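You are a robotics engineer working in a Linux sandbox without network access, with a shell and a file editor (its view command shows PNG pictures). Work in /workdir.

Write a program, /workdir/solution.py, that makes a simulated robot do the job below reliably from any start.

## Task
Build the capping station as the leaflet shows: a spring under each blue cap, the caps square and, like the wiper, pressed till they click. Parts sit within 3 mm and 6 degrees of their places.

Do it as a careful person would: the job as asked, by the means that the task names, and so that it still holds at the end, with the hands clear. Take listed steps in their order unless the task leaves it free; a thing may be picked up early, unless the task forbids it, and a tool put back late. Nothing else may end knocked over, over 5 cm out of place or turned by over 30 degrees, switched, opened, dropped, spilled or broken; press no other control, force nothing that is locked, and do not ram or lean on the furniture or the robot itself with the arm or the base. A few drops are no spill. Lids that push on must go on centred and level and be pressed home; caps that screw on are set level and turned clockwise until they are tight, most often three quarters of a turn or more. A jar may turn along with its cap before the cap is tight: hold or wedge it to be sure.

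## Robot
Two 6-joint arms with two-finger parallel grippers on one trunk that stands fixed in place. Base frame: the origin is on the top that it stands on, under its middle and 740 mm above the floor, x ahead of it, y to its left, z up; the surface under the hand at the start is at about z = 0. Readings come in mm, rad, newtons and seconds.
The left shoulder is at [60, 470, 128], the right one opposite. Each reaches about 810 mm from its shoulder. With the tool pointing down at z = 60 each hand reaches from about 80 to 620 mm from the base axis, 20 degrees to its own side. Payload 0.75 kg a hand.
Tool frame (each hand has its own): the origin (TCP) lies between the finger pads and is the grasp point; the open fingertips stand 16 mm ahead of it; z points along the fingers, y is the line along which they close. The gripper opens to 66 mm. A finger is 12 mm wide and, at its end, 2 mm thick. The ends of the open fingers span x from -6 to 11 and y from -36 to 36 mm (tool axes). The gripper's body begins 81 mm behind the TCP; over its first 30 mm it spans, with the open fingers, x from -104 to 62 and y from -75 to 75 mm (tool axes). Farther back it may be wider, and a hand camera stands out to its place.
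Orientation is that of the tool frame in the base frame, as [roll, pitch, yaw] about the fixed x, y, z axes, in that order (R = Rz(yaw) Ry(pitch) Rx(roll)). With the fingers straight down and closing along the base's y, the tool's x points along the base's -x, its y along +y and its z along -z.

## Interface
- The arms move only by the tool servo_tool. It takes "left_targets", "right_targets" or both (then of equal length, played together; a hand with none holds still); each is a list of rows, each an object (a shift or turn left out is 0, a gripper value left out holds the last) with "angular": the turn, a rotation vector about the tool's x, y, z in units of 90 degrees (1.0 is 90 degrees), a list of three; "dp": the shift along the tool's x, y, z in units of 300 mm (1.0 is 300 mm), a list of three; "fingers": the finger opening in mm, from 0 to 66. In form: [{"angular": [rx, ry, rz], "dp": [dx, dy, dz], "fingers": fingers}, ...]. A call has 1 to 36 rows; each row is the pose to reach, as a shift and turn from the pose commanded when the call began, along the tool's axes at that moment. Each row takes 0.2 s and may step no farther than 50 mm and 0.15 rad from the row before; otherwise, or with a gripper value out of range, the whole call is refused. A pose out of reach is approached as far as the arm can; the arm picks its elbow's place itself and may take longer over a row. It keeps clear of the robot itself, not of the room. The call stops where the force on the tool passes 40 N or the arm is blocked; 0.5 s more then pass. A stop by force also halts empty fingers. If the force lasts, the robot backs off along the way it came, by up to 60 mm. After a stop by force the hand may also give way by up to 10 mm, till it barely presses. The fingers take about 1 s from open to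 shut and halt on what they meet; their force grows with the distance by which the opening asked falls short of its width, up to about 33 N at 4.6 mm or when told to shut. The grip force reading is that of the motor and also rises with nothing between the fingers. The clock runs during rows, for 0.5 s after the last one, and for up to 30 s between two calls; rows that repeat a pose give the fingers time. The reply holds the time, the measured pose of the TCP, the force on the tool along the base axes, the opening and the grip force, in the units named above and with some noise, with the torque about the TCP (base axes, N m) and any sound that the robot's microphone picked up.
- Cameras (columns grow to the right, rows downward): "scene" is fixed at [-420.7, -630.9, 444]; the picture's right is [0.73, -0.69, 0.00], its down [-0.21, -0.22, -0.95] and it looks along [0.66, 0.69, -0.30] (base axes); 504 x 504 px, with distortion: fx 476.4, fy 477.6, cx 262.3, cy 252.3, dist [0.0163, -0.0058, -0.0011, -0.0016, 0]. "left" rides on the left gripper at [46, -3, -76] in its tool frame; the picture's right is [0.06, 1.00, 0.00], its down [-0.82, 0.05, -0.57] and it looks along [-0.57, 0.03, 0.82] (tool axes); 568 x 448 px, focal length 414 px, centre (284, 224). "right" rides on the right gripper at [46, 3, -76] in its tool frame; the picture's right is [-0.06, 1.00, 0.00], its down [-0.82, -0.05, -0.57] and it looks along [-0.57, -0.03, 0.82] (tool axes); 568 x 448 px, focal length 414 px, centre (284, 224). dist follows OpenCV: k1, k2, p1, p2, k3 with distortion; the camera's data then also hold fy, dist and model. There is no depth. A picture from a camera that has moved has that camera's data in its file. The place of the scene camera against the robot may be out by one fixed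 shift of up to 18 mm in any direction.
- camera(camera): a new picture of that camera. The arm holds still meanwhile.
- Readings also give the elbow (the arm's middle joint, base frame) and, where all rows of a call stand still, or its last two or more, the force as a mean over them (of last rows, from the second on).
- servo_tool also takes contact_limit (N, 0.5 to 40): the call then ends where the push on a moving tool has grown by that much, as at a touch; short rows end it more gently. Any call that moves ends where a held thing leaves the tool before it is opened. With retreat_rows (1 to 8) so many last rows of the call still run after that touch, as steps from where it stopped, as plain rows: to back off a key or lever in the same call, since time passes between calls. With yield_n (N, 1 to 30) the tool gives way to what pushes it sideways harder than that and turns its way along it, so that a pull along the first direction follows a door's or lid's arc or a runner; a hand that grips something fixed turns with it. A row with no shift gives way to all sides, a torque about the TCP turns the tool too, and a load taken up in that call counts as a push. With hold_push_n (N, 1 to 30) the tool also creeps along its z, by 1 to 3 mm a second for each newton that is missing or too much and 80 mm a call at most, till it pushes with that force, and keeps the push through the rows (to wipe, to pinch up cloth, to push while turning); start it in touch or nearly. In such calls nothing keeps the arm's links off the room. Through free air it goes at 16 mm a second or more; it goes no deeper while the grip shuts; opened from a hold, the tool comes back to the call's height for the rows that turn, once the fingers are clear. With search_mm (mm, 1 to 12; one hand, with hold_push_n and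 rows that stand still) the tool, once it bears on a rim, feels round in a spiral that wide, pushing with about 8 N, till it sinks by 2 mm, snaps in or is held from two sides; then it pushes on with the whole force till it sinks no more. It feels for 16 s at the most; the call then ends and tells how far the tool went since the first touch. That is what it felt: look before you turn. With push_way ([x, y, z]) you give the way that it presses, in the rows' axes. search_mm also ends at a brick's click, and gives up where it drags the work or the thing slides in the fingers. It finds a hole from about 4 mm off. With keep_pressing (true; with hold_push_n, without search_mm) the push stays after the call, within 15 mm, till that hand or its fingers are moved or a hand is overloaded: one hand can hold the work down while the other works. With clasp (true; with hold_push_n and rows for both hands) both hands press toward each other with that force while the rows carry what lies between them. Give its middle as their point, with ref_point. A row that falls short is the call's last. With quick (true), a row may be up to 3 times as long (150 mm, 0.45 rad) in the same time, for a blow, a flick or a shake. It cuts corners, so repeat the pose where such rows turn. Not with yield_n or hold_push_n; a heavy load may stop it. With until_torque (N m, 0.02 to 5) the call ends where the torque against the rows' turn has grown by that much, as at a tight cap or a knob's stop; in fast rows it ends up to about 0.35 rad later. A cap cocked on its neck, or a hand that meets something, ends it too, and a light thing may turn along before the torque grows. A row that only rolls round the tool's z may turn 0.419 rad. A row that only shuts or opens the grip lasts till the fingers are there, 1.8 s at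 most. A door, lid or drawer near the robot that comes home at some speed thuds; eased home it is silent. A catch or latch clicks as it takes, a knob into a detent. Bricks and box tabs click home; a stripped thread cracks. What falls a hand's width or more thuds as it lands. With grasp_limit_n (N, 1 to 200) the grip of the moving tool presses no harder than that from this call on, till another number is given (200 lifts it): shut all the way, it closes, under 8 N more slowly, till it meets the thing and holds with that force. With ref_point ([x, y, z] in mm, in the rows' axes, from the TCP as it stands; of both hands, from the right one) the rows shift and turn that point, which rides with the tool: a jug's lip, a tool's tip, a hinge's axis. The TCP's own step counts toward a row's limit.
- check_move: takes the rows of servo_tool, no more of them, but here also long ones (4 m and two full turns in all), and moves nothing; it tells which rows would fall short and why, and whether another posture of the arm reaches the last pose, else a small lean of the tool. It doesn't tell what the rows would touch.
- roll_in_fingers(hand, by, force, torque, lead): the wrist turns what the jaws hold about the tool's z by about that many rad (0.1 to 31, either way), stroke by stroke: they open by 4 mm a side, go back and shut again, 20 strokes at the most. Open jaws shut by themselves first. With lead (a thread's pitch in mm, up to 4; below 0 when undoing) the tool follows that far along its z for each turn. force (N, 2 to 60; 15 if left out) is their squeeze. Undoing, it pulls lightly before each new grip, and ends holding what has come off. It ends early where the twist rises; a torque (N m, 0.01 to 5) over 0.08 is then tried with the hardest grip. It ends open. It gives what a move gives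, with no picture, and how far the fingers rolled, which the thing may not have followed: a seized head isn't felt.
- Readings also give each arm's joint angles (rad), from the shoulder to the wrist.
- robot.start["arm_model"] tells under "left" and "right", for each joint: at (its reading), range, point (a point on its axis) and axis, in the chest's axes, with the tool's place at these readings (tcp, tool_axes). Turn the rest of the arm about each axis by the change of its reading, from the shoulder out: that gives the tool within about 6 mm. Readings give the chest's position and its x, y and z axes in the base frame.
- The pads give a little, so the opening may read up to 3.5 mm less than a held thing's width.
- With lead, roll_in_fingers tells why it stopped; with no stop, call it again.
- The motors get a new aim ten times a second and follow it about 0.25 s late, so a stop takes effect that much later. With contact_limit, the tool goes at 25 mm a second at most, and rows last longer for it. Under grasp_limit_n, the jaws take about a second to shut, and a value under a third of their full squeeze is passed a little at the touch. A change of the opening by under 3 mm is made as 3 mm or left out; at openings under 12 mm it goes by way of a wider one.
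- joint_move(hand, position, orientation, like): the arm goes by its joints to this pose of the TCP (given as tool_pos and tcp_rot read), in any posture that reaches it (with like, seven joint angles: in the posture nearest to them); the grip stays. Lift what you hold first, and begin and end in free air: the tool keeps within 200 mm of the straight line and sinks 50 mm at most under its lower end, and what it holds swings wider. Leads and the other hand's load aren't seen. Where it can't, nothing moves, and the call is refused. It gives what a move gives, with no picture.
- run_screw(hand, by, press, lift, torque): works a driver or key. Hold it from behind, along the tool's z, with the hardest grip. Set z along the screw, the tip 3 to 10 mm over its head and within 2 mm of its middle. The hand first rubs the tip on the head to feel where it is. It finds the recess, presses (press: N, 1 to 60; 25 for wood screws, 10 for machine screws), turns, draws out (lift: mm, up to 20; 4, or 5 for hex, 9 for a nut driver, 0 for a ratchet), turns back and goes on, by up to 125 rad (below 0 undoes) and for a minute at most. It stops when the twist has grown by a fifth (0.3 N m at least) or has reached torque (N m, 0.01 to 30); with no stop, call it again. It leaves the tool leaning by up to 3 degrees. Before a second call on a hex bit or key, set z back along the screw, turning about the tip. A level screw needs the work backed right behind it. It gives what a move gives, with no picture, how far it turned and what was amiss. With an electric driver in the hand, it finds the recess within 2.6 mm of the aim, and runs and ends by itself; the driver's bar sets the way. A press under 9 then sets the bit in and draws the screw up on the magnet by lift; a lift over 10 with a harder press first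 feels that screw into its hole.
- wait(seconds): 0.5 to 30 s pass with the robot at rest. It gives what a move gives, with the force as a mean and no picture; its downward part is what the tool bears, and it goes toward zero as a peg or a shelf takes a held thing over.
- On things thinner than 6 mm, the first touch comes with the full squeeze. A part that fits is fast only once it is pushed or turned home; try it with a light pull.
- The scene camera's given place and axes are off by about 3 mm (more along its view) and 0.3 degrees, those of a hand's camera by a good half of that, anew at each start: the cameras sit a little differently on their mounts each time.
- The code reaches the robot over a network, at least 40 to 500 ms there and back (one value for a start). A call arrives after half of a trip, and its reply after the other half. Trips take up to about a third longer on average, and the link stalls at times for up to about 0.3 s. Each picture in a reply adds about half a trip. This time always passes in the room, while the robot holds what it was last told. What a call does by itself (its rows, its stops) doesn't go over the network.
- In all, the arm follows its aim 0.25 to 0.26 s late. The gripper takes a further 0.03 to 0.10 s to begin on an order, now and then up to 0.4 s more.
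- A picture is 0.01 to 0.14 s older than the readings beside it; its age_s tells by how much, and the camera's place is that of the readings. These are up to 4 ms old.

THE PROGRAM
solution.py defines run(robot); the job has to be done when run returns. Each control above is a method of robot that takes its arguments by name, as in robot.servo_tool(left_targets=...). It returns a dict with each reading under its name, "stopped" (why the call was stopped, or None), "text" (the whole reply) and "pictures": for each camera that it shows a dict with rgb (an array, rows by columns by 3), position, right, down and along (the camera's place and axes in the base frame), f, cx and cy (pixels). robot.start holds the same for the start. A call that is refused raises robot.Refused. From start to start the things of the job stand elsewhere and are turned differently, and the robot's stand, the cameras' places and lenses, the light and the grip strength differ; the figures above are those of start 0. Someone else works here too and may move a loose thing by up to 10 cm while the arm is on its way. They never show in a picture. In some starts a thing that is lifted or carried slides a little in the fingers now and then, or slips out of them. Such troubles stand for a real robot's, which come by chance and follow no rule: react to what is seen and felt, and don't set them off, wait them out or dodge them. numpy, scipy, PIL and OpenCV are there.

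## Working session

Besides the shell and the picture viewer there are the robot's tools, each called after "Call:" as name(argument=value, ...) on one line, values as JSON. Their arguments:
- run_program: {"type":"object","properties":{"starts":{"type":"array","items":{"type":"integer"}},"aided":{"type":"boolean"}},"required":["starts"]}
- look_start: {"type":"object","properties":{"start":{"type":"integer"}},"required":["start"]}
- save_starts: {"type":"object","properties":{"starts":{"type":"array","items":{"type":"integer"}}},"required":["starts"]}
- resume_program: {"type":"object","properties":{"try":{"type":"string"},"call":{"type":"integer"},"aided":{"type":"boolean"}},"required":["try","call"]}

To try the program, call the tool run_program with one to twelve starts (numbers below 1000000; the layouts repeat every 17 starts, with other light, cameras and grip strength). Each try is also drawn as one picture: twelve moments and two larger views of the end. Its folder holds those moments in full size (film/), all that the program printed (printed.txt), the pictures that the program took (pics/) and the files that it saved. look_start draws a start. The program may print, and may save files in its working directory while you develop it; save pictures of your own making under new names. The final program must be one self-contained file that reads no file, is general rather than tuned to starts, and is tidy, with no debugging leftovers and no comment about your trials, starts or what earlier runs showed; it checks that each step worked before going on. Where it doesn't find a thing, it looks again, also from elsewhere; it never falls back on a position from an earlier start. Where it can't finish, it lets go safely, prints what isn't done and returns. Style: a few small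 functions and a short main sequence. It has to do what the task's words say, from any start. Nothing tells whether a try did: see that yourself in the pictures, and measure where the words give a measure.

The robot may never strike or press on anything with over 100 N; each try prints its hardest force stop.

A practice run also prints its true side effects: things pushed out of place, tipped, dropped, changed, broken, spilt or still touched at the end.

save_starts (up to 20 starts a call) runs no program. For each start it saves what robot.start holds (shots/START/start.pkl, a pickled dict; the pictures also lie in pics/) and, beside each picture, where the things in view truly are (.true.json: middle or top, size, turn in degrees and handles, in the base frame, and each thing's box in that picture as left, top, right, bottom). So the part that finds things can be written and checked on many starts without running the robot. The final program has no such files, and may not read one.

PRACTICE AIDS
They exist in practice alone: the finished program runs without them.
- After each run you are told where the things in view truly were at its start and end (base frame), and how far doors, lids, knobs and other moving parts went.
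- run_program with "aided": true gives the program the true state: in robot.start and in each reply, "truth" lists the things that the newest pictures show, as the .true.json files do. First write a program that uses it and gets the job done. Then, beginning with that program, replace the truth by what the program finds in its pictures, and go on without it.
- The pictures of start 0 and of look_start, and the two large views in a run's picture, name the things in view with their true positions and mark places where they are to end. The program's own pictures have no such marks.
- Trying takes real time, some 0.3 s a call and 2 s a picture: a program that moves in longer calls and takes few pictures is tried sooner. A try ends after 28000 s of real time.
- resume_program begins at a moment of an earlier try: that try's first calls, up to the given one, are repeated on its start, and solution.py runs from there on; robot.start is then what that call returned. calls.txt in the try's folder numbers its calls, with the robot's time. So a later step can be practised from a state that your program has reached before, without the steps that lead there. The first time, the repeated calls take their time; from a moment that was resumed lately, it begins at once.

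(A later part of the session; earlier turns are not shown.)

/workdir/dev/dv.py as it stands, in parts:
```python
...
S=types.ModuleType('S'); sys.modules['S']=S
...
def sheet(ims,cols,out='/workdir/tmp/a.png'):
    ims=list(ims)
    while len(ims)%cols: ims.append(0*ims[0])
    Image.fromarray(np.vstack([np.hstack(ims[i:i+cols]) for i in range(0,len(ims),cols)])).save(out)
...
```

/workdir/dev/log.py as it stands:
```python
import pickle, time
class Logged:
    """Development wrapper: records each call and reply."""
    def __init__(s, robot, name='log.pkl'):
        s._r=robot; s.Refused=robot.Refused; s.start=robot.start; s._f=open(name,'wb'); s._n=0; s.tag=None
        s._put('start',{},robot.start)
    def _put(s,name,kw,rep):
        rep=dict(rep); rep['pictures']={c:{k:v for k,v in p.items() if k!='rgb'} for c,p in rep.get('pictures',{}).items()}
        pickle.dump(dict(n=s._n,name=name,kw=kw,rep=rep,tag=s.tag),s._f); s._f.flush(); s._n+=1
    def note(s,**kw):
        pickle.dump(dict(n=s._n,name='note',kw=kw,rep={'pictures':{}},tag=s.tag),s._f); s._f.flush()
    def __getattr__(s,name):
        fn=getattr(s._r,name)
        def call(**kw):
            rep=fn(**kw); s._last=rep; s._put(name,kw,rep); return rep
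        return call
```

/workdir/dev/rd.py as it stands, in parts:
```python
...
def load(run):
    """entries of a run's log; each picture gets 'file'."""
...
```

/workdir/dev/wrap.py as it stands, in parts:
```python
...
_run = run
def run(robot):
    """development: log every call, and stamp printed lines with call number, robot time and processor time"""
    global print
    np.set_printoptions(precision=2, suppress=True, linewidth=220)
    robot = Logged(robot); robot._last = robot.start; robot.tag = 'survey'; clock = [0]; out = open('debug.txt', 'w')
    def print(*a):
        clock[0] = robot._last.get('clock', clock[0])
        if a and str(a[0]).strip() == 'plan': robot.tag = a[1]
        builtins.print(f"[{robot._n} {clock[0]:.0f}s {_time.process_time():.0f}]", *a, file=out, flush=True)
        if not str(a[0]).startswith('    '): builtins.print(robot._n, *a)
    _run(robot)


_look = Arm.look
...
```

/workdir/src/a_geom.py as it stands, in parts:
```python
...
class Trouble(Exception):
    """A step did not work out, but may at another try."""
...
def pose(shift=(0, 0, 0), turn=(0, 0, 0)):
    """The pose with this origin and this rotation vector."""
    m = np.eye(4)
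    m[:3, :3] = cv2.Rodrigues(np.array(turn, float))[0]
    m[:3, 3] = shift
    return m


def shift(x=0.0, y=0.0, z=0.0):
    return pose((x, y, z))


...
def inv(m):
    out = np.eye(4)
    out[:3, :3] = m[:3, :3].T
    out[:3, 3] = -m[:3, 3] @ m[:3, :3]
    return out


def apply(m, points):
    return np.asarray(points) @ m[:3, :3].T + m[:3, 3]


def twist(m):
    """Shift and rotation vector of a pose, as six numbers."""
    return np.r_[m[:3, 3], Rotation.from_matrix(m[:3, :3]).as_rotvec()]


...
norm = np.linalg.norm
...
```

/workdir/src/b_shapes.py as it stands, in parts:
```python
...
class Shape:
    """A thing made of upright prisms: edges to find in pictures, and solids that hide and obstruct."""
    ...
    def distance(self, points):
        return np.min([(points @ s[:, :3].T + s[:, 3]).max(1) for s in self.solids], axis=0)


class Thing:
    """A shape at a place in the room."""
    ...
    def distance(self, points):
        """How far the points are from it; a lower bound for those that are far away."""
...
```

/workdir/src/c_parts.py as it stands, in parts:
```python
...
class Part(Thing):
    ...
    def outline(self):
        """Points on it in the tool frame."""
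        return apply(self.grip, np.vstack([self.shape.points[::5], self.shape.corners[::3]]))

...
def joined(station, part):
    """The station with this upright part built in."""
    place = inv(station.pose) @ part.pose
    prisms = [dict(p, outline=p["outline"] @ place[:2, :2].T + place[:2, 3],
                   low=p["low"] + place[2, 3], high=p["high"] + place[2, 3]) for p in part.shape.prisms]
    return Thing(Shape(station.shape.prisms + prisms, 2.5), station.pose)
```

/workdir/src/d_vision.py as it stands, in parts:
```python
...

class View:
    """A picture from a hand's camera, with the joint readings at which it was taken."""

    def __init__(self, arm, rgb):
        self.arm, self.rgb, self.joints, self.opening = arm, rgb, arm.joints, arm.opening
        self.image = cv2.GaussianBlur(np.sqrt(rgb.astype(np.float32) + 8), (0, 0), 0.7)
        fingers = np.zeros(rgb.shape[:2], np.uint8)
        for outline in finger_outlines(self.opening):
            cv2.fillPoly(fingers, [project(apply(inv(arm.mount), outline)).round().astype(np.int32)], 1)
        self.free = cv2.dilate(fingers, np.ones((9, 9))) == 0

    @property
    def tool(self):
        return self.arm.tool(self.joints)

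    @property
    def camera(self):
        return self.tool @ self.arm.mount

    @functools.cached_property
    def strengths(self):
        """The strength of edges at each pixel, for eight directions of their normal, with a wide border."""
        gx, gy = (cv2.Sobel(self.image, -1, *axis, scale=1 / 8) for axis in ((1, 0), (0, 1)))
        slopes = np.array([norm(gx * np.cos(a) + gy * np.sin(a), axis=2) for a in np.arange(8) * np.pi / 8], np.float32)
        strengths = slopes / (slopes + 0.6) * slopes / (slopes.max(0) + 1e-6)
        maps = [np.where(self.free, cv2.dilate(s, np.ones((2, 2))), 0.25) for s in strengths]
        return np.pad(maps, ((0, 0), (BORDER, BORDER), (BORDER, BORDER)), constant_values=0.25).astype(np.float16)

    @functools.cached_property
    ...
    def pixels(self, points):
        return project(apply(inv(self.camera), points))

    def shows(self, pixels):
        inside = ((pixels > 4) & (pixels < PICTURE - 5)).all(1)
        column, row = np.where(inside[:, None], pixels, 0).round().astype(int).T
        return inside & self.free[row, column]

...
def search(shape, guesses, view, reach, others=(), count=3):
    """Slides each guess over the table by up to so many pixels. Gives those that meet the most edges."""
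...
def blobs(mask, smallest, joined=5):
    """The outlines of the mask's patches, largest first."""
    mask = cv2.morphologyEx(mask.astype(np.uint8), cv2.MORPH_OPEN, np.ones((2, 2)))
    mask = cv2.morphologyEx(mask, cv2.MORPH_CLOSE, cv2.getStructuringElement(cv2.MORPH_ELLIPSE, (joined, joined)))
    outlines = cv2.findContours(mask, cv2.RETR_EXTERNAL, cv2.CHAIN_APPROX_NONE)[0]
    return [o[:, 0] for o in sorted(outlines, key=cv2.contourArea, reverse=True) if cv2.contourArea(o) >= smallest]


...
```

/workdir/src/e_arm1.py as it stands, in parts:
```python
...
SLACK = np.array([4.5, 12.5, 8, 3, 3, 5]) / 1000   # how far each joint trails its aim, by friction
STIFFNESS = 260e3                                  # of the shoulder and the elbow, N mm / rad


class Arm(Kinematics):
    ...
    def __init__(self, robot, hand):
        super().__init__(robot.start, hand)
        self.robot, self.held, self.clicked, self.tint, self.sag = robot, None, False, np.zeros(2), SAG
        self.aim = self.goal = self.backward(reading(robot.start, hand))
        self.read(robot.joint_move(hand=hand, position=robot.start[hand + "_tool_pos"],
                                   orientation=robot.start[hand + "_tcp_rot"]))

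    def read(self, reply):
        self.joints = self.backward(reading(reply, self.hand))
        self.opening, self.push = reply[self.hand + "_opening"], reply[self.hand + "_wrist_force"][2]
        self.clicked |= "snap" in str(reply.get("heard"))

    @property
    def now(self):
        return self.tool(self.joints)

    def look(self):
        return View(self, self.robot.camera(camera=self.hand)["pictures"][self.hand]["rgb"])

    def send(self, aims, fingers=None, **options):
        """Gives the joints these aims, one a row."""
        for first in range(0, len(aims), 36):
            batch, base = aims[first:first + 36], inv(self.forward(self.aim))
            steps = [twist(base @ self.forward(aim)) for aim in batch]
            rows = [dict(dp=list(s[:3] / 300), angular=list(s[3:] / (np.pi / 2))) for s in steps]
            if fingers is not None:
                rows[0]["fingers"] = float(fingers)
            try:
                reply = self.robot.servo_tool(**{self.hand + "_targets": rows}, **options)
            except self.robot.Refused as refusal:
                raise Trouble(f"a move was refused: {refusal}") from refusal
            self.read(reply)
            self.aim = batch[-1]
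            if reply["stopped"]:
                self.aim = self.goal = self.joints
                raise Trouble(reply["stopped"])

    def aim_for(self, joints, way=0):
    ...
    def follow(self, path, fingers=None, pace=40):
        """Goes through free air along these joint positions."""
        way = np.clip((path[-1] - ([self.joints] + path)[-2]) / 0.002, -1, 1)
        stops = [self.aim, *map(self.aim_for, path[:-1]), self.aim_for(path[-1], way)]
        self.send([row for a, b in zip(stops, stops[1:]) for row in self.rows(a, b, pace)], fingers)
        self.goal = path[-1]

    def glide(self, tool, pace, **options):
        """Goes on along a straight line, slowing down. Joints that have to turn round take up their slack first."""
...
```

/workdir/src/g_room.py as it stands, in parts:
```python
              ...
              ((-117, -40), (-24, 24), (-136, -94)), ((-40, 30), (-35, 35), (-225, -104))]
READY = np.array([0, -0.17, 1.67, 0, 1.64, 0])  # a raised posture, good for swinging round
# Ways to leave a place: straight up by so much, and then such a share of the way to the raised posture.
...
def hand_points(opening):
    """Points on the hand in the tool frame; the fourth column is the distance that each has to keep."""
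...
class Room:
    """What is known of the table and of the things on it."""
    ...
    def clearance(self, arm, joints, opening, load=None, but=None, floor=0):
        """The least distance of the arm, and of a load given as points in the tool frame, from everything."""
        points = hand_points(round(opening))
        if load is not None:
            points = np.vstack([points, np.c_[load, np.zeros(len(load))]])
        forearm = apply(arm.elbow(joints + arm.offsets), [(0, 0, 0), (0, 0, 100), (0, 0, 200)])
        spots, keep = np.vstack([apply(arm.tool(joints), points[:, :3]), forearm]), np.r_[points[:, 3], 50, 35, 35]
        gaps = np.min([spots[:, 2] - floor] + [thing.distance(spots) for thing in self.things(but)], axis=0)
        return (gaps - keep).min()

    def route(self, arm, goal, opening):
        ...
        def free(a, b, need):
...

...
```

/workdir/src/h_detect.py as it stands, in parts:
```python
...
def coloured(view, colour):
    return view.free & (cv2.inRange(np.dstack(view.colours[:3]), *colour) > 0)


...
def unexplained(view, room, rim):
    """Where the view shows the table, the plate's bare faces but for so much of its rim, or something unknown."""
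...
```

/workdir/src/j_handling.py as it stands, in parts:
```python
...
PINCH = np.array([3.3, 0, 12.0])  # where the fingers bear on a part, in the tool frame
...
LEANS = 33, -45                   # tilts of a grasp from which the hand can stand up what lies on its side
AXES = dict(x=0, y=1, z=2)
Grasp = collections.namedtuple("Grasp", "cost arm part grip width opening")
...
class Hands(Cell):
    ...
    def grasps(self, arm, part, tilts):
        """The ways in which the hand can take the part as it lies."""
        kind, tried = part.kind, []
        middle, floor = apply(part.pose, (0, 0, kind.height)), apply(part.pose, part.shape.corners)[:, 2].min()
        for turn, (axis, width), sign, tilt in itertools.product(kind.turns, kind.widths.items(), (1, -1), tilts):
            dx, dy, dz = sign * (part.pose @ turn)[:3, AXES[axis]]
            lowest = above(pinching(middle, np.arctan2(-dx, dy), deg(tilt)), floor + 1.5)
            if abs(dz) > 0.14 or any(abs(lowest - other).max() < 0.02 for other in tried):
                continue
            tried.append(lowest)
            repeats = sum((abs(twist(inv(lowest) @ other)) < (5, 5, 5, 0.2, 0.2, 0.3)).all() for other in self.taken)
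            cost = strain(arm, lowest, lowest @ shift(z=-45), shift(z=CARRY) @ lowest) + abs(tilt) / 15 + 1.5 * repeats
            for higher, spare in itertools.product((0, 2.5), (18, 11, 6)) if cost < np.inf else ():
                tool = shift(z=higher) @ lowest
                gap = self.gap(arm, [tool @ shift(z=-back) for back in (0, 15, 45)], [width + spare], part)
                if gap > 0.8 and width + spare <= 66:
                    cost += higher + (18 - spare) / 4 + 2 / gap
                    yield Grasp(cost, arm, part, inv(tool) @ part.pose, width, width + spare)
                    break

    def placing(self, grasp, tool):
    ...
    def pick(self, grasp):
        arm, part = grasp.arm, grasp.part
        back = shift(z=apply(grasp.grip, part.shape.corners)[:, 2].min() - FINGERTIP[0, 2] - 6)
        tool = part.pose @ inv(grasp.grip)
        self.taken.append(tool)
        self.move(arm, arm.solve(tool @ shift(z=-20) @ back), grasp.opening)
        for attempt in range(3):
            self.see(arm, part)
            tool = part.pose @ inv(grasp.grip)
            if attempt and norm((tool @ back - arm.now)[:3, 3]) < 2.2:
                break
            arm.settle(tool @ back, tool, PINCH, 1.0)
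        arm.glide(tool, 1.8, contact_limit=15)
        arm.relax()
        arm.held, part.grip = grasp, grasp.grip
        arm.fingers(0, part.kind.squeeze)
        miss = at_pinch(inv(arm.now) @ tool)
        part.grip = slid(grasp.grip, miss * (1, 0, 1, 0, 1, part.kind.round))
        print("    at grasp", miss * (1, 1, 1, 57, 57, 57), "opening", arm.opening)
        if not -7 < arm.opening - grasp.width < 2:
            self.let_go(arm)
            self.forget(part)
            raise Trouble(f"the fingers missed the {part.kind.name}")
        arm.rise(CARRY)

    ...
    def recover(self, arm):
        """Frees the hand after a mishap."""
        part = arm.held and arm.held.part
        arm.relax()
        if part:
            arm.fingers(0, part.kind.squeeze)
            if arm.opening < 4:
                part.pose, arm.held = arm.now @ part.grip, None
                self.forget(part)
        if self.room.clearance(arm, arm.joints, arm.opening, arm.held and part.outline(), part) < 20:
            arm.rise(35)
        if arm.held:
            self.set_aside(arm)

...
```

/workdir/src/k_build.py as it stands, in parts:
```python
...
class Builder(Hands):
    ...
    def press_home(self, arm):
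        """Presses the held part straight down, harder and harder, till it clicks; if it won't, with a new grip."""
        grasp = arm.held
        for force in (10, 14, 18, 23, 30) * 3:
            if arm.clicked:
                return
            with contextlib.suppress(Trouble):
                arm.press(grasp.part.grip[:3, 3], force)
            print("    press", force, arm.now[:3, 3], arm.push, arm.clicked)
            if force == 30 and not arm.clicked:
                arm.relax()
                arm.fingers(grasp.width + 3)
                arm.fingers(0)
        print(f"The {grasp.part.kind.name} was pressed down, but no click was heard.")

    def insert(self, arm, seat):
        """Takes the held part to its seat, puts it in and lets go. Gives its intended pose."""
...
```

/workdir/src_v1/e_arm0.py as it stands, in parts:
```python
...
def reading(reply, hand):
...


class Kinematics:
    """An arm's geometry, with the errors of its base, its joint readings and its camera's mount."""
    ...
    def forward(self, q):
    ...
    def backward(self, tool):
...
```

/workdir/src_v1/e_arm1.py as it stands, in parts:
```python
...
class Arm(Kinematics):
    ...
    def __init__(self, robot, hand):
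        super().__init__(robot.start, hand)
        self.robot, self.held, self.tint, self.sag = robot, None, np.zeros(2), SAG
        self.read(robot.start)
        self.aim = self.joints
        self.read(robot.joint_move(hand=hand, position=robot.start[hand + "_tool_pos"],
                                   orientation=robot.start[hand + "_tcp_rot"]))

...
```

```bash
cd /workdir; cat > tmp/t55.py <<'E'
import sys; sys.path.insert(0,'dev'); from dv import *; import re, collections
C=pickle.load(open('runs/023_start0/checks.pkl','rb'))
st=rd.load('021_start108')[0]['rep']; K={h:Kinematics(st,h) for h in('left','right')}
P=hand_points(66)[:,:3]; room=Room(list(K.values()))
rows=collections.OrderedDict()
for c in C:
    m=re.search(r'\(row (\d+): ([^;]*);',c['text']); k=(c['hand'],c['swing'],c['z']); s='    -    '
    if m and 'body' in m.group(2):
        q=c['qs'][int(m.group(1))-1]; a=K[c['hand']]; p=apply(a.forward(q),P)
        d=np.min([f.distance(p) for f in room.fixtures[:2]],axis=0); i=d.argmin(); s=f'{d[i]:5.0f}/{p[i,2]:3.0f}'
    elif m: s=f'{m.group(2)[:9]:9s}'
    rows.setdefault(k,[]).append(s)
print(' '*20,*[f'{h:9d}' for h in range(-150,151,30)])
for k,v in rows.items(): print(f'{str(k):20s}',*v)
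E
python tmp/t55.py
```

```text
                          -150      -120       -90       -60       -30         0        30        60        90       120       150
('left', -30, 20)    joint 6 a joint 6 a   -16/114   -20/ 91   -10/ 91    -7/ 91   -12/114   -15/114   -10/114   -13/ 91   -12/ 91
('left', -30, 90)    joint 6 a joint 6 a    -4/184   -20/110   -16/110   -20/110   -13/110   -17/160   -13/184   -20/110   -16/110
('left', -30, 170)   joint 6 a joint 3,  joint 6 a     -       -15/223   -17/223     -         -         -         -       -17/274
('left', 10, 20)     joint 6 a joint 6 a   -16/114   -16/114   -14/ 91   -12/ 91   -14/ 91    -1/ 40   -24/ 90   -23/ 90    -5/124
('left', 10, 90)     joint 6 a joint 6 a   -14/226   -13/184   -16/110   -16/110   -19/110   -14/110   -19/160   -13/160   -16/110
('left', 10, 170)    joint 6 a joint 6 a    -9/306   -14/285     -       -16/274   -18/205     -         -         -         -    
('left', 50, 20)     joint 6 a joint 6 a   -12/ 91   -16/114   -17/114    -6/114   -18/ 91   -13/ 91    -2/124   -19/ 90   -18/ 90
('left', 50, 90)     joint 6 a joint 6 a    -5/125   -19/205    -7/184   -16/161   -18/110   -17/161   -15/110   -19/160   -11/160
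('left', 50, 170)    joint 6 a joint 6 a joint 6 a   -13/306     -        -8/205   -19/274   -19/205     -         -         -    
('right', -30, 20)     -12/ 91   -13/ 91   -10/114   -15/114   -12/ 90    -7/ 91   -10/ 91   -20/ 91   -16/114 joint 6 a joint 6 a
('right', -30, 90)     -16/110   -20/110   -13/184   -17/160   -13/110   -20/110   -16/110   -20/110    -4/184 joint 3,  joint 6 a
('right', -30, 170)    -17/274     -         -         -         -       -17/223   -15/223     -     joint 6 a joint 3,  joint 6 a
('right', 10, 20)       -5/124   -23/ 90   -24/ 90    -1/ 40   -14/ 91   -12/ 91   -14/ 91   -16/114   -16/114 joint 6 a joint 6 a
('right', 10, 90)      -13/110   -13/160   -19/160   -14/110   -19/110   -16/110   -16/110   -13/184   -14/226 joint 6 a joint 6 a
('right', 10, 170)       -         -         -         -       -18/205   -16/274     -       -14/285    -9/306 joint 6 a joint 6 a
('right', 50, 20)      -18/ 90   -19/ 90    -2/124   -13/ 91   -11/ 91    -3/114   -17/114   -16/114   -12/ 91 joint 6 a joint 6 a
('right', 50, 90)      -11/160   -15/160   -15/110   -17/161   -12/110   -11/110    -7/184   -19/205    -5/125 joint 6 a joint 6 a
('right', 50, 170)       -         -         -       -19/205   -19/274    -8/205     -       -13/306 joint 6 a joint 6 a joint 6 a
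```

```bash
cd /workdir; python - <<'E'
import re
def sub(f,a,b,n=1):
    s=open(f).read(); assert s.count(a)>=1,(f,a); open(f,'w').write(s.replace(a,b) if n==0 else s.replace(a,b,n))
f='src/e_arm1.py'
sub(f,'''        self.aim = self.goal = self.backward(reading(robot.start, hand))
        self.read(robot.joint_move(hand=hand, position=robot.start[hand + "_tool_pos"],
                                   orientation=robot.start[hand + "_tcp_rot"]))
''','''        self.read(robot.start)
        self.aim = self.goal = self.joints
        self.adrift = True  # whether the aim may differ from the pose that the robot holds as commanded
''')
sub(f,'''        self.clicked |= "snap" in str(reply.get("heard"))
''','''        self.posture = reply[self.hand + "_joint angles"]
        self.clicked |= "snap" in str(reply.get("heard"))

    def anchor(self):
        """Makes the aim the commanded pose again, after a move that was cut short."""
        if self.adrift:
            tool = self.forward(self.aim)
            with contextlib.suppress(self.robot.Refused):
                self.read(self.robot.joint_move(hand=self.hand, position=list(tool[:3, 3]), like=self.posture,
                                                orientation=list(Rotation.from_matrix(tool[:3, :3]).as_euler("xyz"))))
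                self.adrift = False
''')
sub(f,'''            self.aim = batch[-1]
            if reply["stopped"]:
                self.aim = self.goal = self.joints
                raise Trouble(reply["stopped"])
''','''            if reply["stopped"] or "out of reach" in reply["text"]:
                there = inv(self.forward(self.joints))
                nearest = min([self.aim, *batch], key=lambda aim: norm(twist(there @ self.forward(aim)) * TO_MM))
                self.aim = self.joints if "now the measured" in reply["text"] else nearest
                self.goal, self.adrift = self.joints, True
                raise Trouble((reply["stopped"] or "a pose was out of reach").split(";")[0])
            self.aim = batch[-1]
''')
sub(f,'''STIFFNESS = 260e3                                  # of the shoulder and the elbow, N mm / rad
''','''STIFFNESS = 260e3                                  # of the shoulder and the elbow, N mm / rad
TO_MM = np.array([1, 1, 1, 100, 100, 100])         # weighs a twist's turn against its shift
''')
sub(f,'''        way = np.clip((path[-1] - ([self.joints] + path)[-2]) / 0.002, -1, 1)
        stops''','''        self.anchor()
        way = np.clip((path[-1] - ([self.joints] + path)[-2]) / 0.002, -1, 1)
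        stops''')
sub(f,'''        self.goal = path[-1]
''','''        self.goal = path[-1]
        self.anchor()
''')
f='src/g_room.py'
sub(f,'''READY = np.array''','''GUARD = Shape([rod(100, -128, 55), rod(82, 55, 105)])  # round each shoulder: the robot lets no hand in here
READY = np.array''')
sub(f,'''        return (gaps - keep).min()
''','''        guarded = Thing(GUARD, pose(arm.shoulder)).distance(apply(arm.forward(joints), points[:, :3]))
        return min((gaps - keep).min(), (guarded - points[:, 3]).min())
''')
f='src/d_vision.py'
sub(f,'''        self.image = cv2.GaussianBlur(np.sqrt(rgb.astype(np.float32) + 8), (0, 0), 0.7)
''','')
sub(f,'''    @functools.cached_property
    def strengths''','''    @derived
    def image(self):
        return cv2.GaussianBlur(np.sqrt(self.rgb.astype(np.float32) + 8), (0, 0), 0.7)

    @derived
    def strengths''')
sub(f,'''    @functools.cached_property
    def logs''','''    @property
    def logs''')
sub(f,'''    @functools.cached_property
    def colours''','''    @derived
    def colours''')
sub(f,'''class View:
''','''def derived(method):
    """A property that is kept for the last few views only, to save memory."""
    return property(functools.lru_cache(4)(method))


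class View:
''')
f='src/j_handling.py'
sub(f,'''        if self.room.clearance(arm, arm.joints, arm.opening, arm.held and part.outline(), part) < 20:
''','''        if arm.now[2, 3] < 110:
''')
sub(f,'''            for higher, spare in itertools.product((0, 2.5), (18, 11, 6)) if cost < np.inf else ():
                tool = shift(z=higher) @ lowest
                gap = self.gap(arm, [tool @ shift(z=-back) for back in (0, 15, 45)], [width + spare], part)
                if gap > 0.8 and width + spare <= 66:
                    cost += higher + (18 - spare) / 4 + 2 / gap
                    yield Grasp(cost, arm, part, inv(tool) @ part.pose, width, width + spare)
                    break
''','''            for aside, higher, spare in NUDGES if cost < np.inf else ():
                tool = shift(z=higher) @ lowest @ shift(aside)
                gap = self.gap(arm, [tool @ shift(z=-back) for back in (0, 15, 45)], [width + spare], part)
                if gap < -12:
                    break
                if gap > 0.8 and width + spare <= 66:
                    cost += abs(aside) + higher + (18 - spare) / 4 + 2 / gap
                    yield Grasp(cost, arm, part, inv(tool) @ part.pose, width, width + spare)
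                    break
''')
sub(f,'''AXES = dict''','''# Ways to fit the fingers into a tight place: aside, higher, and less widely opened.
NUDGES = list(itertools.product((0, 3, -3), (0, 2.5), (18, 11, 6)))
AXES = dict''')
f='src/k_build.py'
sub(f,"(10, 14, 18, 23, 30) * 3","(13, 18, 24, 30) * 2")
E
sed -n 1,60p tmp/t37.py
```

```text
# offline planning and routing check from truth, all layouts
import sys,time; sys.path.insert(0,'/workdir/dev')
from dv import *
def cell(run):
    arms,V,K=calibrated(run); G=gauge(run,K); c=Builder.__new__(Builder); c.arms=list(arms.values()); c.room=room_of(arms,V,K); c.taken=[]; c.to_do=list(STEPS)
    c.room.parts=[Part(KA[t['name']],tpose(G,t)) for t in truths(V) if 'leaf' not in t['name']]
    for p in c.room.parts: p.pose=rested(p.shape,p.pose,max(0,round(apply(p.pose,p.shape.corners)[:,2].min()))*(p.pose[2,2]>.9))
    for a in c.arms: a.joints=READY; a.held=None; a.opening=66
    return c
def go(c,arm,tool,opening):
    t0=time.time()
    try: n=len(c.room.route(arm,arm.solve(tool),opening))
    except Trouble as e: n='FAIL'
    arm.joints=arm.solve(tool); arm.opening=opening
    return f' route {n} {time.time()-t0:.0f}s' if n=='FAIL' or time.time()-t0>4 else ''
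if __name__=='__main__':
 for run in (ALL[int(sys.argv[1])::2] if len(sys.argv[1])==1 else sys.argv[1:]):
  c=cell(run); print(run,flush=True); n=0
  while c.to_do and n<20:
        n+=1; kind,seat=c.to_do[0]; t0=time.time(); parts=[p for p in c.room.parts if p.kind is kind]
        d=None if c.in_the_way() else c.plan_seating(parts,seat); g=d or c.plan_relay(c.in_the_way()) or c.plan_relay(parts)
        if not g: print('  NO PLAN',kind.name,[p.pose[:3,3] for p in parts]); c.to_do.pop(0); continue
        arm,part=g.arm,g.part; tool=part.pose@inv(g.grip); s=f'  {part.kind.name} {bool(d)} {arm.hand} {part.pose[:3,3].round()} w{g.width} o{g.opening} c{g.cost:.1f} tilt{np.degrees(np.arccos(-tool[2,2].clip(-1,1))):.0f} {time.time()-t0:.0f}s'
        r=go(c,arm,tool@shift(z=apply(g.grip,part.shape.corners)[:,2].min()-43.3),g.opening); arm.joints=arm.solve(shift(z=45)@tool); arm.held=g; part.grip=g.grip; arm.opening=g.width
        rest=cheapest(c.seatings(g,g.grip,seat) if d else [Rest(k+10*(not c.can_stand_up(part,t@g.grip)),t) for k,t in itertools.islice(c.rests(g,g.grip,c.free_spots(part)),24)])[0]
        r+=go(c,arm,shift(z=kind.depth+18 if d else 45)@rest.tool,g.width); arm.held=None; arm.joints=arm.solve(shift(z=42)@rest.tool); arm.opening=66
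        if not d or g.cost>5 or r: print(s+r,flush=True)
        part.pose=rest.tool@g.grip
        if d: c.room.parts.remove(part); c.room.plate=joined(c.room.plate,part); c.to_do.pop(0)
        else: part.pose=rested(part.shape,part.pose@(about_y(np.pi) if part.pose[2,2]<-.9 else np.eye(4))); print('      ->',part.pose[:3,3].round(),part.pose[2,:3].round(1))
```

```bash
cd /workdir; export OMP_NUM_THREADS=1 OPENBLAS_NUM_THREADS=1; (timeout 550 python tmp/t37.py 0 > tmp/o0.txt 2>&1 &) ; timeout 550 python tmp/t37.py 1 > tmp/o1.txt 2>&1; sleep 20; cat tmp/o0.txt tmp/o1.txt
```

```text
010_start17
011_start20
011_start27
  spring False right [ 391. -261.    6.] w15 o33 c35.4 tilt0 1s
      -> [128. -11.   6.] [-1. -0.  0.]
  spring False right [128. -11.   6.] w12 o30 c6.0 tilt33 2s
      -> [120.  30.   0.] [-0. -0.  1.]
011_start31
  spring False right [307. -54.  10.] w12 o30 c1.1 tilt0 3s
      -> [150.   0.   0.] [0. 0. 1.]
  spring False right [ 443. -218.    6.] w12 o30 c6.7 tilt33 1s
      -> [120.  15.   0.] [-0. -0.  1.]
019_start38
  cap False right [ 47. -72.   0.] w18 o36 c3.6 tilt15 1s
      -> [120. -30.   0.] [0. 0. 1.]
019_start40
  spring False right [ 221. -139.    6.] w12 o30 c1.2 tilt0 3s
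      -> [135. -30.   0.] [0. 0. 1.]
  spring False right [212.   6.   6.] w12 o30 c32.5 tilt0 2s
      -> [150.  -7.   6.] [-1.  0.  0.]
  spring False right [150.  -7.   6.] w12 o30 c8.0 tilt33 2s
      -> [120.  15.   0.] [-0.  0.  1.]
  cap False right [ 144. -326.    0.] w18 o36 c3.4 tilt15 0s
      -> [150. -15.   0.] [-0.  0.  1.]
019_start43
  cap True right [441. -89.   0.] w28 o46 c7.8 tilt0 0s
019_start47
  pad True left [191. 375.   0.] w56 o62 c5.2 tilt15 0s
019_start50
  spring False right [277. -46.   6.] w12 o30 c2.4 tilt0 4s
      -> [135.   0.   0.] [0. 0. 1.]
011_start18
  spring False left [339.  53.   6.] w12 o30 c1.8 tilt0 2s
      -> [150. -30.   0.] [0. 0. 1.]
011_start24
  spring True right [215.  11.   0.] w12 o30 c5.3 tilt0 1s
011_start29
016_start2
  spring False left [309.  33.  10.] w12 o30 c1.1 tilt0 3s
      -> [150.   0.   0.] [ 0. -0.  1.]
019_start39
  spring False left [213.  91.  10.] w12 o30 c4.1 tilt0 3s
      -> [285.   0.   0.] [ 0. -0.  1.]
  spring False right [  76. -349.    0.] w12 o30 c6.0 tilt33 1s
      -> [285.  -0.   0.] [-0.  0.  1.]
019_start42
  cap False right [  87. -332.    0.] w18 o36 c4.9 tilt33 0s
      -> [120. -30.   0.] [ 0. -0.  1.]
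019_start45
  spring False right [287. -42.  10.] w12 o30 c1.0 tilt0 2s
      -> [150.   0.   0.] [0. 0. 1.]
  wiper False left [203. 392.   0.] w12 o30 c3.6 tilt15 0s
      -> [135. -75.   0.] [-0.  0.  1.]
019_start49
  spring True right [439. -21.   0.] w12 o30 c7.0 tilt0 0s
```

```bash
cd /workdir; for s in 104 105 111 112; do grep -E "at grasp|Trying|strays|nothing" runs/021_start$s/debug.txt | cut -c1-110; echo; done
```

```text
[140 552s 132]     at grasp [ 0.38 -0.85 -1.08  0.31 -0.14  0.18] opening 10.9
[162 620s 135]     at grasp [ 0.09 -0.75 -0.89  0.1  -0.32 -0.04] opening 13.8
[196 701s 138]     at grasp [-3.84  1.97  1.29 -0.37 -1.17 -0.48] opening 36.2
[235 808s 140]     at grasp [-0.15  0.8   6.22 -0.5   0.    0.15] opening 46.6
[266 894s 143]     at grasp [ 2.73  0.31  4.18  0.17  1.07 -0.13] opening 38.9
[302 989s 146]     at grasp [ 1.04  0.32  3.25 -0.15  0.28 -0.22] opening 38.9
[339 1091s 154]     at grasp [-1.18  0.19  3.3  -0.19 -0.22 -0.13] opening 10.4
[371 1178s 158]     at grasp [-0.86 -1.01 -1.18  0.29 -0.09 -0.1 ] opening 10.4
[400 1249s 160]     at grasp [-0.3  -0.46  1.35  0.09 -0.11  0.01] opening 10.9
[425 1307s 163]     at grasp [-0.94 -0.56  1.38 -0.03 -0.06  0.61] opening 10.5
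[453 1372s 165]     at grasp [-0.42  0.22  0.37 -0.02 -0.02  0.16] opening 27.5
[471 1416s 166]     at grasp [-0.83 -0.54  2.36  0.06  0.27 -0.18] opening 26.9
[494 1471s 169]     at grasp [-0.13  0.17 -0.03  0.    0.09  0.14] opening 27.5
[516 1524s 171]     at grasp [ 1.07  0.   -0.47  0.28  0.3   0.07] opening 27.5

[140 555s 133]     at grasp [ 0.24 -0.9  -1.07  0.16 -0.22  0.06] opening 13.3
[168 626s 135]     at grasp [ 0.15 -0.29  2.5  -0.19  0.17  0.69] opening 35.4
[191 683s 137]     at grasp [-0.56  0.35  0.03  0.21  0.14  0.47] opening 46.5
[216 743s 140]     at grasp [-0.1  -0.03  0.46  0.36 -0.23  0.23] opening 38.7
[236 778s 142]     strays [Hint(colour=((0.28, -9, -2), (9, -0.42, 9)), spot=array([466.98, 372.13,  10.  ]), 
[245 778s 146]     nothing at [466.98 372.13  10.  ]
[245 778s 146] Trying again: the sled or something beside it has moved
[255 778s 153]     strays [Hint(colour=((0.28, -9, -2), (9, -0.42, 9)), spot=array([463.52, 389.91,  10.  ]), 
[264 778s 156]     nothing at [463.52 389.91  10.  ]
[264 778s 156] Trying again: the sled or something beside it has moved
[280 934s 164]     at grasp [-0.11  0.1   0.18  0.01 -0.1   0.04] opening 39.0
[308 1013s 170]     at grasp [-1.17  0.11 -1.42 -0.18 -0.36 -0.24] opening 10.5
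[334 1075s 174]     at grasp [ 2.24 -0.87  1.63  0.06  0.79  0.18] opening 10.7
[362 1145s 177]     at grasp [-0.71  0.01  1.41  0.2  -0.29  0.23] opening 10.3
[390 1217s 180]     at grasp [ 0.27 -0.45 -1.5  -0.15 -0.09  0.52] opening 10.8
[416 1275s 181]     at grasp [ 0.12  0.11  0.37  0.06 -0.18  0.41] opening 27.4
[440 1340s 184]     at grasp [-0.94 -0.83 -0.58  0.22 -0.35  0.03] opening 27.4
[465 1405s 186]     at grasp [-0.18  0.25  0.97 -0.13 -0.01  0.12] opening 27.4
[489 1466s 188]     at grasp [-0.8   1.23 -0.37 -0.52 -0.11  0.27] opening 27.6

[135 531s 135]     at grasp [-0.71 -0.67 -0.28  0.12 -0.56  0.02] opening 13.3
[163 609s 137]     at grasp [-0.87  0.44 -1.36 -0.45 -0.28  0.18] opening 35.9
[189 674s 139]     at grasp [-0.75 -1.27 -0.78  0.25 -0.49 -0.  ] opening 46.3
[211 728s 141]     at grasp [-0.58  1.09  0.24 -0.01 -0.29  0.22] opening 38.7
[235 794s 144]     at grasp [ 1.03 -0.68  0.65  0.4  -0.11  0.34] opening 39.0
[265 886s 152]     at grasp [ 0.23 -0.38 -1.02 -0.17  0.02 -0.13] opening 10.4
[286 921s 154]     strays []
[286 921s 154] Trying again: the spring or something beside it has moved
[302 978s 158]     at grasp [-0.77 -1.62  3.68 -0.07  0.12  0.23] opening 10.4
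[329 1045s 161]     at grasp [-1.75  1.04  0.34 -0.2  -0.59 -0.06] opening 10.1
[355 1104s 162]     at grasp [-0.12  0.88  0.71 -0.46 -0.38  0.19] opening 10.9
[382 1167s 164]     at grasp [-1.52  2.05  2.1  -0.7  -0.4  -0.22] opening 26.8
[403 1219s 165]     at grasp [ 0.39  0.6   2.34 -0.49 -0.26  0.24] opening 26.8
[452 1327s 168]     at grasp [-0.96  1.81  0.47 -0.7  -0.31 -0.07] opening 27.3
[475 1385s 169]     at grasp [-1.68  0.71 -0.81  0.19 -0.51  0.11] opening 26.8

[132 542s 131]     at grasp [-0.19 -0.82  0.17  0.11 -0.48 -0.04] opening 13.8
[160 613s 133]     at grasp [-0.39  0.46  1.31 -0.1   0.29 -0.05] opening 35.8
[185 674s 135]     at grasp [ 0.6  -0.66  1.78  0.13 -0.09  0.33] opening 46.6
[206 710s 137]     strays [Hint(colour=((0.28, -9, -2), (9, -0.42, 9)), spot=array([449.19,  33.6 ,  10.  ]), 
[215 710s 141]     nothing at [449.19  33.6   10.  ]
[215 710s 141] Trying again: the wiper or something beside it has moved
[232 804s 144]     at grasp [-3.18 -0.1  -1.57  0.27 -0.64 -0.16] opening 38.7
[258 872s 146]     at grasp [-0.42  0.29  2.05 -0.44 -0.32  0.09] opening 39.0
[292 959s 151]     at grasp [ 0.56  0.13  1.23 -0.17 -0.36 -0.23] opening 10.6
[317 1015s 154]     at grasp [ 0.35 -1.1   0.41  0.52 -0.27 -0.19] opening 10.9
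[347 1087s 156]     at grasp [-0.15 -1.29 -0.07  0.35  0.1   0.81] opening 10.6
```

```bash
cd /workdir; cat >> dev/dv.py <<'E'
def noted(run,want=None):
    """views of a run (>= 021) with the program's own beliefs: v.note, v.room"""
    import copy
    L=rd.load(run); st=L[0]['rep']; base={h:S.Kinematics(st,h) for h in('left','right')}; out=[]; last=st; note=None
    kinds={k.name:k for k in S.KINDS}
    for e in L[1:]:
        if e['name']=='note': note=e['kw']; continue
        if 'clock' in e['rep']: last=e['rep']
        for cam,p in e['rep']['pictures'].items():
            if e['name']!='camera' or 'file' not in p or (want and not want(dict(e,by=note['by'],note=note))): continue
            a=copy.copy(base[cam]); a.__dict__.update(note['arm']); a.joints=a.backward(S.reading(last,cam)); a.opening=last[cam+'_opening']
            v=S.View(a,rd.rgb(p)); v.tag=e['tag']; v.truth=e['rep'].get('truth'); v.file=p['file']; v.n=e['n']; v.note=note
            r=v.room=S.Room(list(base.values())); r.sides=(-620,600); r.parts=[S.Part(kinds[k],m) for k,m in note['parts']]
            if note['plate'] is not None:
                r.plate=S.Thing(S.PLATE,note['plate'])
                for kind,seat in S.STEPS[:note['done']]: r.plate=S.joined(r.plate,S.Part(kind,note['plate']@seat))
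            out.append(v)
    return out
E
cat > tmp/t56.py <<'E'
import sys; sys.path.insert(0,'dev'); from dv import *
ims=[]
for run,n in (('021_start105',235),('021_start105',254),('021_start112',205),('021_start111',285)):
    v=noted(run,lambda e:e['n']==n)[0]; m=coloured(v,ORANGE); red,blue,light,_=v.colours
    im=v.rgb.copy(); cv2.drawContours(im,[o[:,None] for o in blobs(m&unexplained(v,v.room,14.5),100)],-1,(0,255,0),1); ims.append(im[::-1,::-1])
    u=m&unexplained(v,v.room,14.5)
    if u.any(): print(run,n,u.sum(),np.percentile(red[u],(10,50,90)),np.percentile(blue[u],(10,50,90)),np.percentile(light[u],(10,50,90)))
sheet(ims,2)
E
python tmp/t56.py
```

```text
021_start105 235 513 [0.28 0.3  0.34] [-0.48 -0.45 -0.43] [-1.6  -1.48 -1.34]
021_start105 254 615 [0.28 0.3  0.34] [-0.48 -0.45 -0.43] [-1.24 -1.06 -0.91]
021_start112 205 392 [0.28 0.29 0.31] [-0.47 -0.44 -0.42] [-1.38 -1.31 -1.27]
```

View /workdir/tmp/a.png

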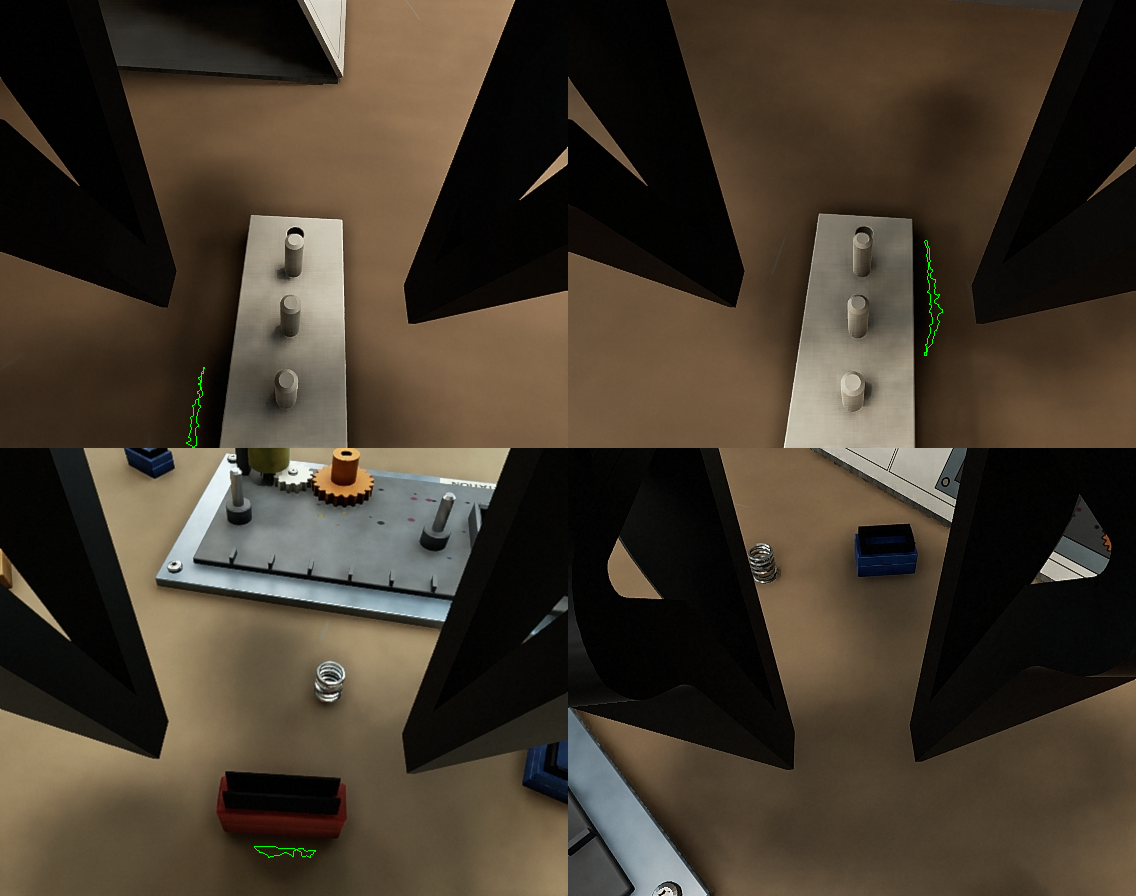

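```bash
cd /workdir; cat > tmp/t57.py <<'E'
import sys; sys.path.insert(0,'dev'); from dv import *
for s in (104,105,107,108,111,112):
    V=noted(f'021_start{s}',lambda e:e['by']=='see' and e['tag'] in('gear','spring') or (e['by']=='looks' and 66<e['n']<80))
    done=set()
    for v in V:
        for p in v.room.parts:
            if p.kind in (GEAR,STRIP) and (p.kind,v.note['by']) not in done:
                px=v.pixels(apply(p.pose,p.shape.corners))
                if not v.shows(v.pixels(p.middle)[None])[0]: continue
                m=np.zeros(v.free.shape,np.uint8); cv2.fillConvexPoly(m,cv2.convexHull(px.astype(np.int32)),1); m=(m>0)&coloured(v,ORANGE)
                if m.sum()>500:
                    done.add((p.kind,v.note['by'])); r,b,l,_=v.colours; print(s,v.n,p.kind.name,m.sum(),np.percentile(r[m],(10,50,90)),np.percentile(b[m],(10,50,90)),np.percentile(l[m],(10,25,50,90)))
E
python tmp/t57.py
```

```text
104 72 gear 1696 [0.41 0.53 0.79] [-1.12 -0.87 -0.58] [-1.09 -0.64 -0.19  0.03]
104 155 gear 9307 [0.54 0.61 0.67] [-1.08 -0.92 -0.71] [-0.99 -0.77 -0.56 -0.33]
105 134 gear 9190 [0.5  0.57 0.63] [-1.03 -0.82 -0.62] [-0.89 -0.62 -0.41 -0.12]
107 72 peg strip 18746 [0.31 0.37 0.42] [-0.65 -0.56 -0.52] [-0.78 -0.64 -0.44 -0.12]
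107 153 peg strip 16107 [0.31 0.37 0.43] [-0.66 -0.57 -0.52] [-0.72 -0.58 -0.38 -0.06]
107 153 gear 7747 [0.49 0.56 0.72] [-1.09 -0.79 -0.66] [-1.21 -0.79 -0.48 -0.27]
108 73 gear 853 [0.42 0.52 0.89] [-1.27 -0.75 -0.59] [-1.36 -0.98 -0.18  0.01]
108 155 gear 9594 [0.54 0.62 0.7 ] [-1.07 -0.86 -0.69] [-0.95 -0.67 -0.44 -0.24]
111 76 peg strip 6249 [0.29 0.33 0.6 ] [-0.66 -0.44 -0.43] [-1.5  -0.2  -0.08  0.05]
111 128 gear 8876 [0.55 0.62 0.69] [-1.1  -0.94 -0.68] [-0.91 -0.67 -0.5  -0.23]
112 126 gear 9268 [0.47 0.51 0.71] [-1.12 -0.72 -0.63] [-1.01 -0.64 -0.34 -0.12]
```

```bash
cd /workdir; cat > dev/sub.py <<'E'
def sub(f,a,b):
    f='/workdir/src/'+f if '/' not in f else f
    s=open(f).read(); assert s.count(a)==1,(f,s.count(a),a); open(f,'w').write(s.replace(a,b))
E
python - <<'E'
import sys; sys.path.insert(0,'dev'); from sub import sub
sub('c_parts.py','((0.28, -9, -2), (9, -0.42, 9))','((0.28, -9, -0.85), (9, -0.42, 9))')
sub('j_handling.py','''        arm.glide(tool, 1.8, contact_limit=15)
''','''        arm.glide(tool, 1.8, contact_limit=15)
        if (short := apply(arm.now - tool, PINCH)[2]) > 1.5:
            arm.glide(shift(z=-min(short, 4)) @ tool, 1)
''')
sub('dev/wrap.py'.replace('dev/','/workdir/dev/'),'''    _run(robot)
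''','''    _run(robot)
    import resource; print('    peak MB', resource.getrusage(resource.RUSAGE_SELF).ru_maxrss // 1024)
''')
E
dev/mk.sh src/*.py dev/log.py dev/wrap.py
```

```text
1529 solution.py
```

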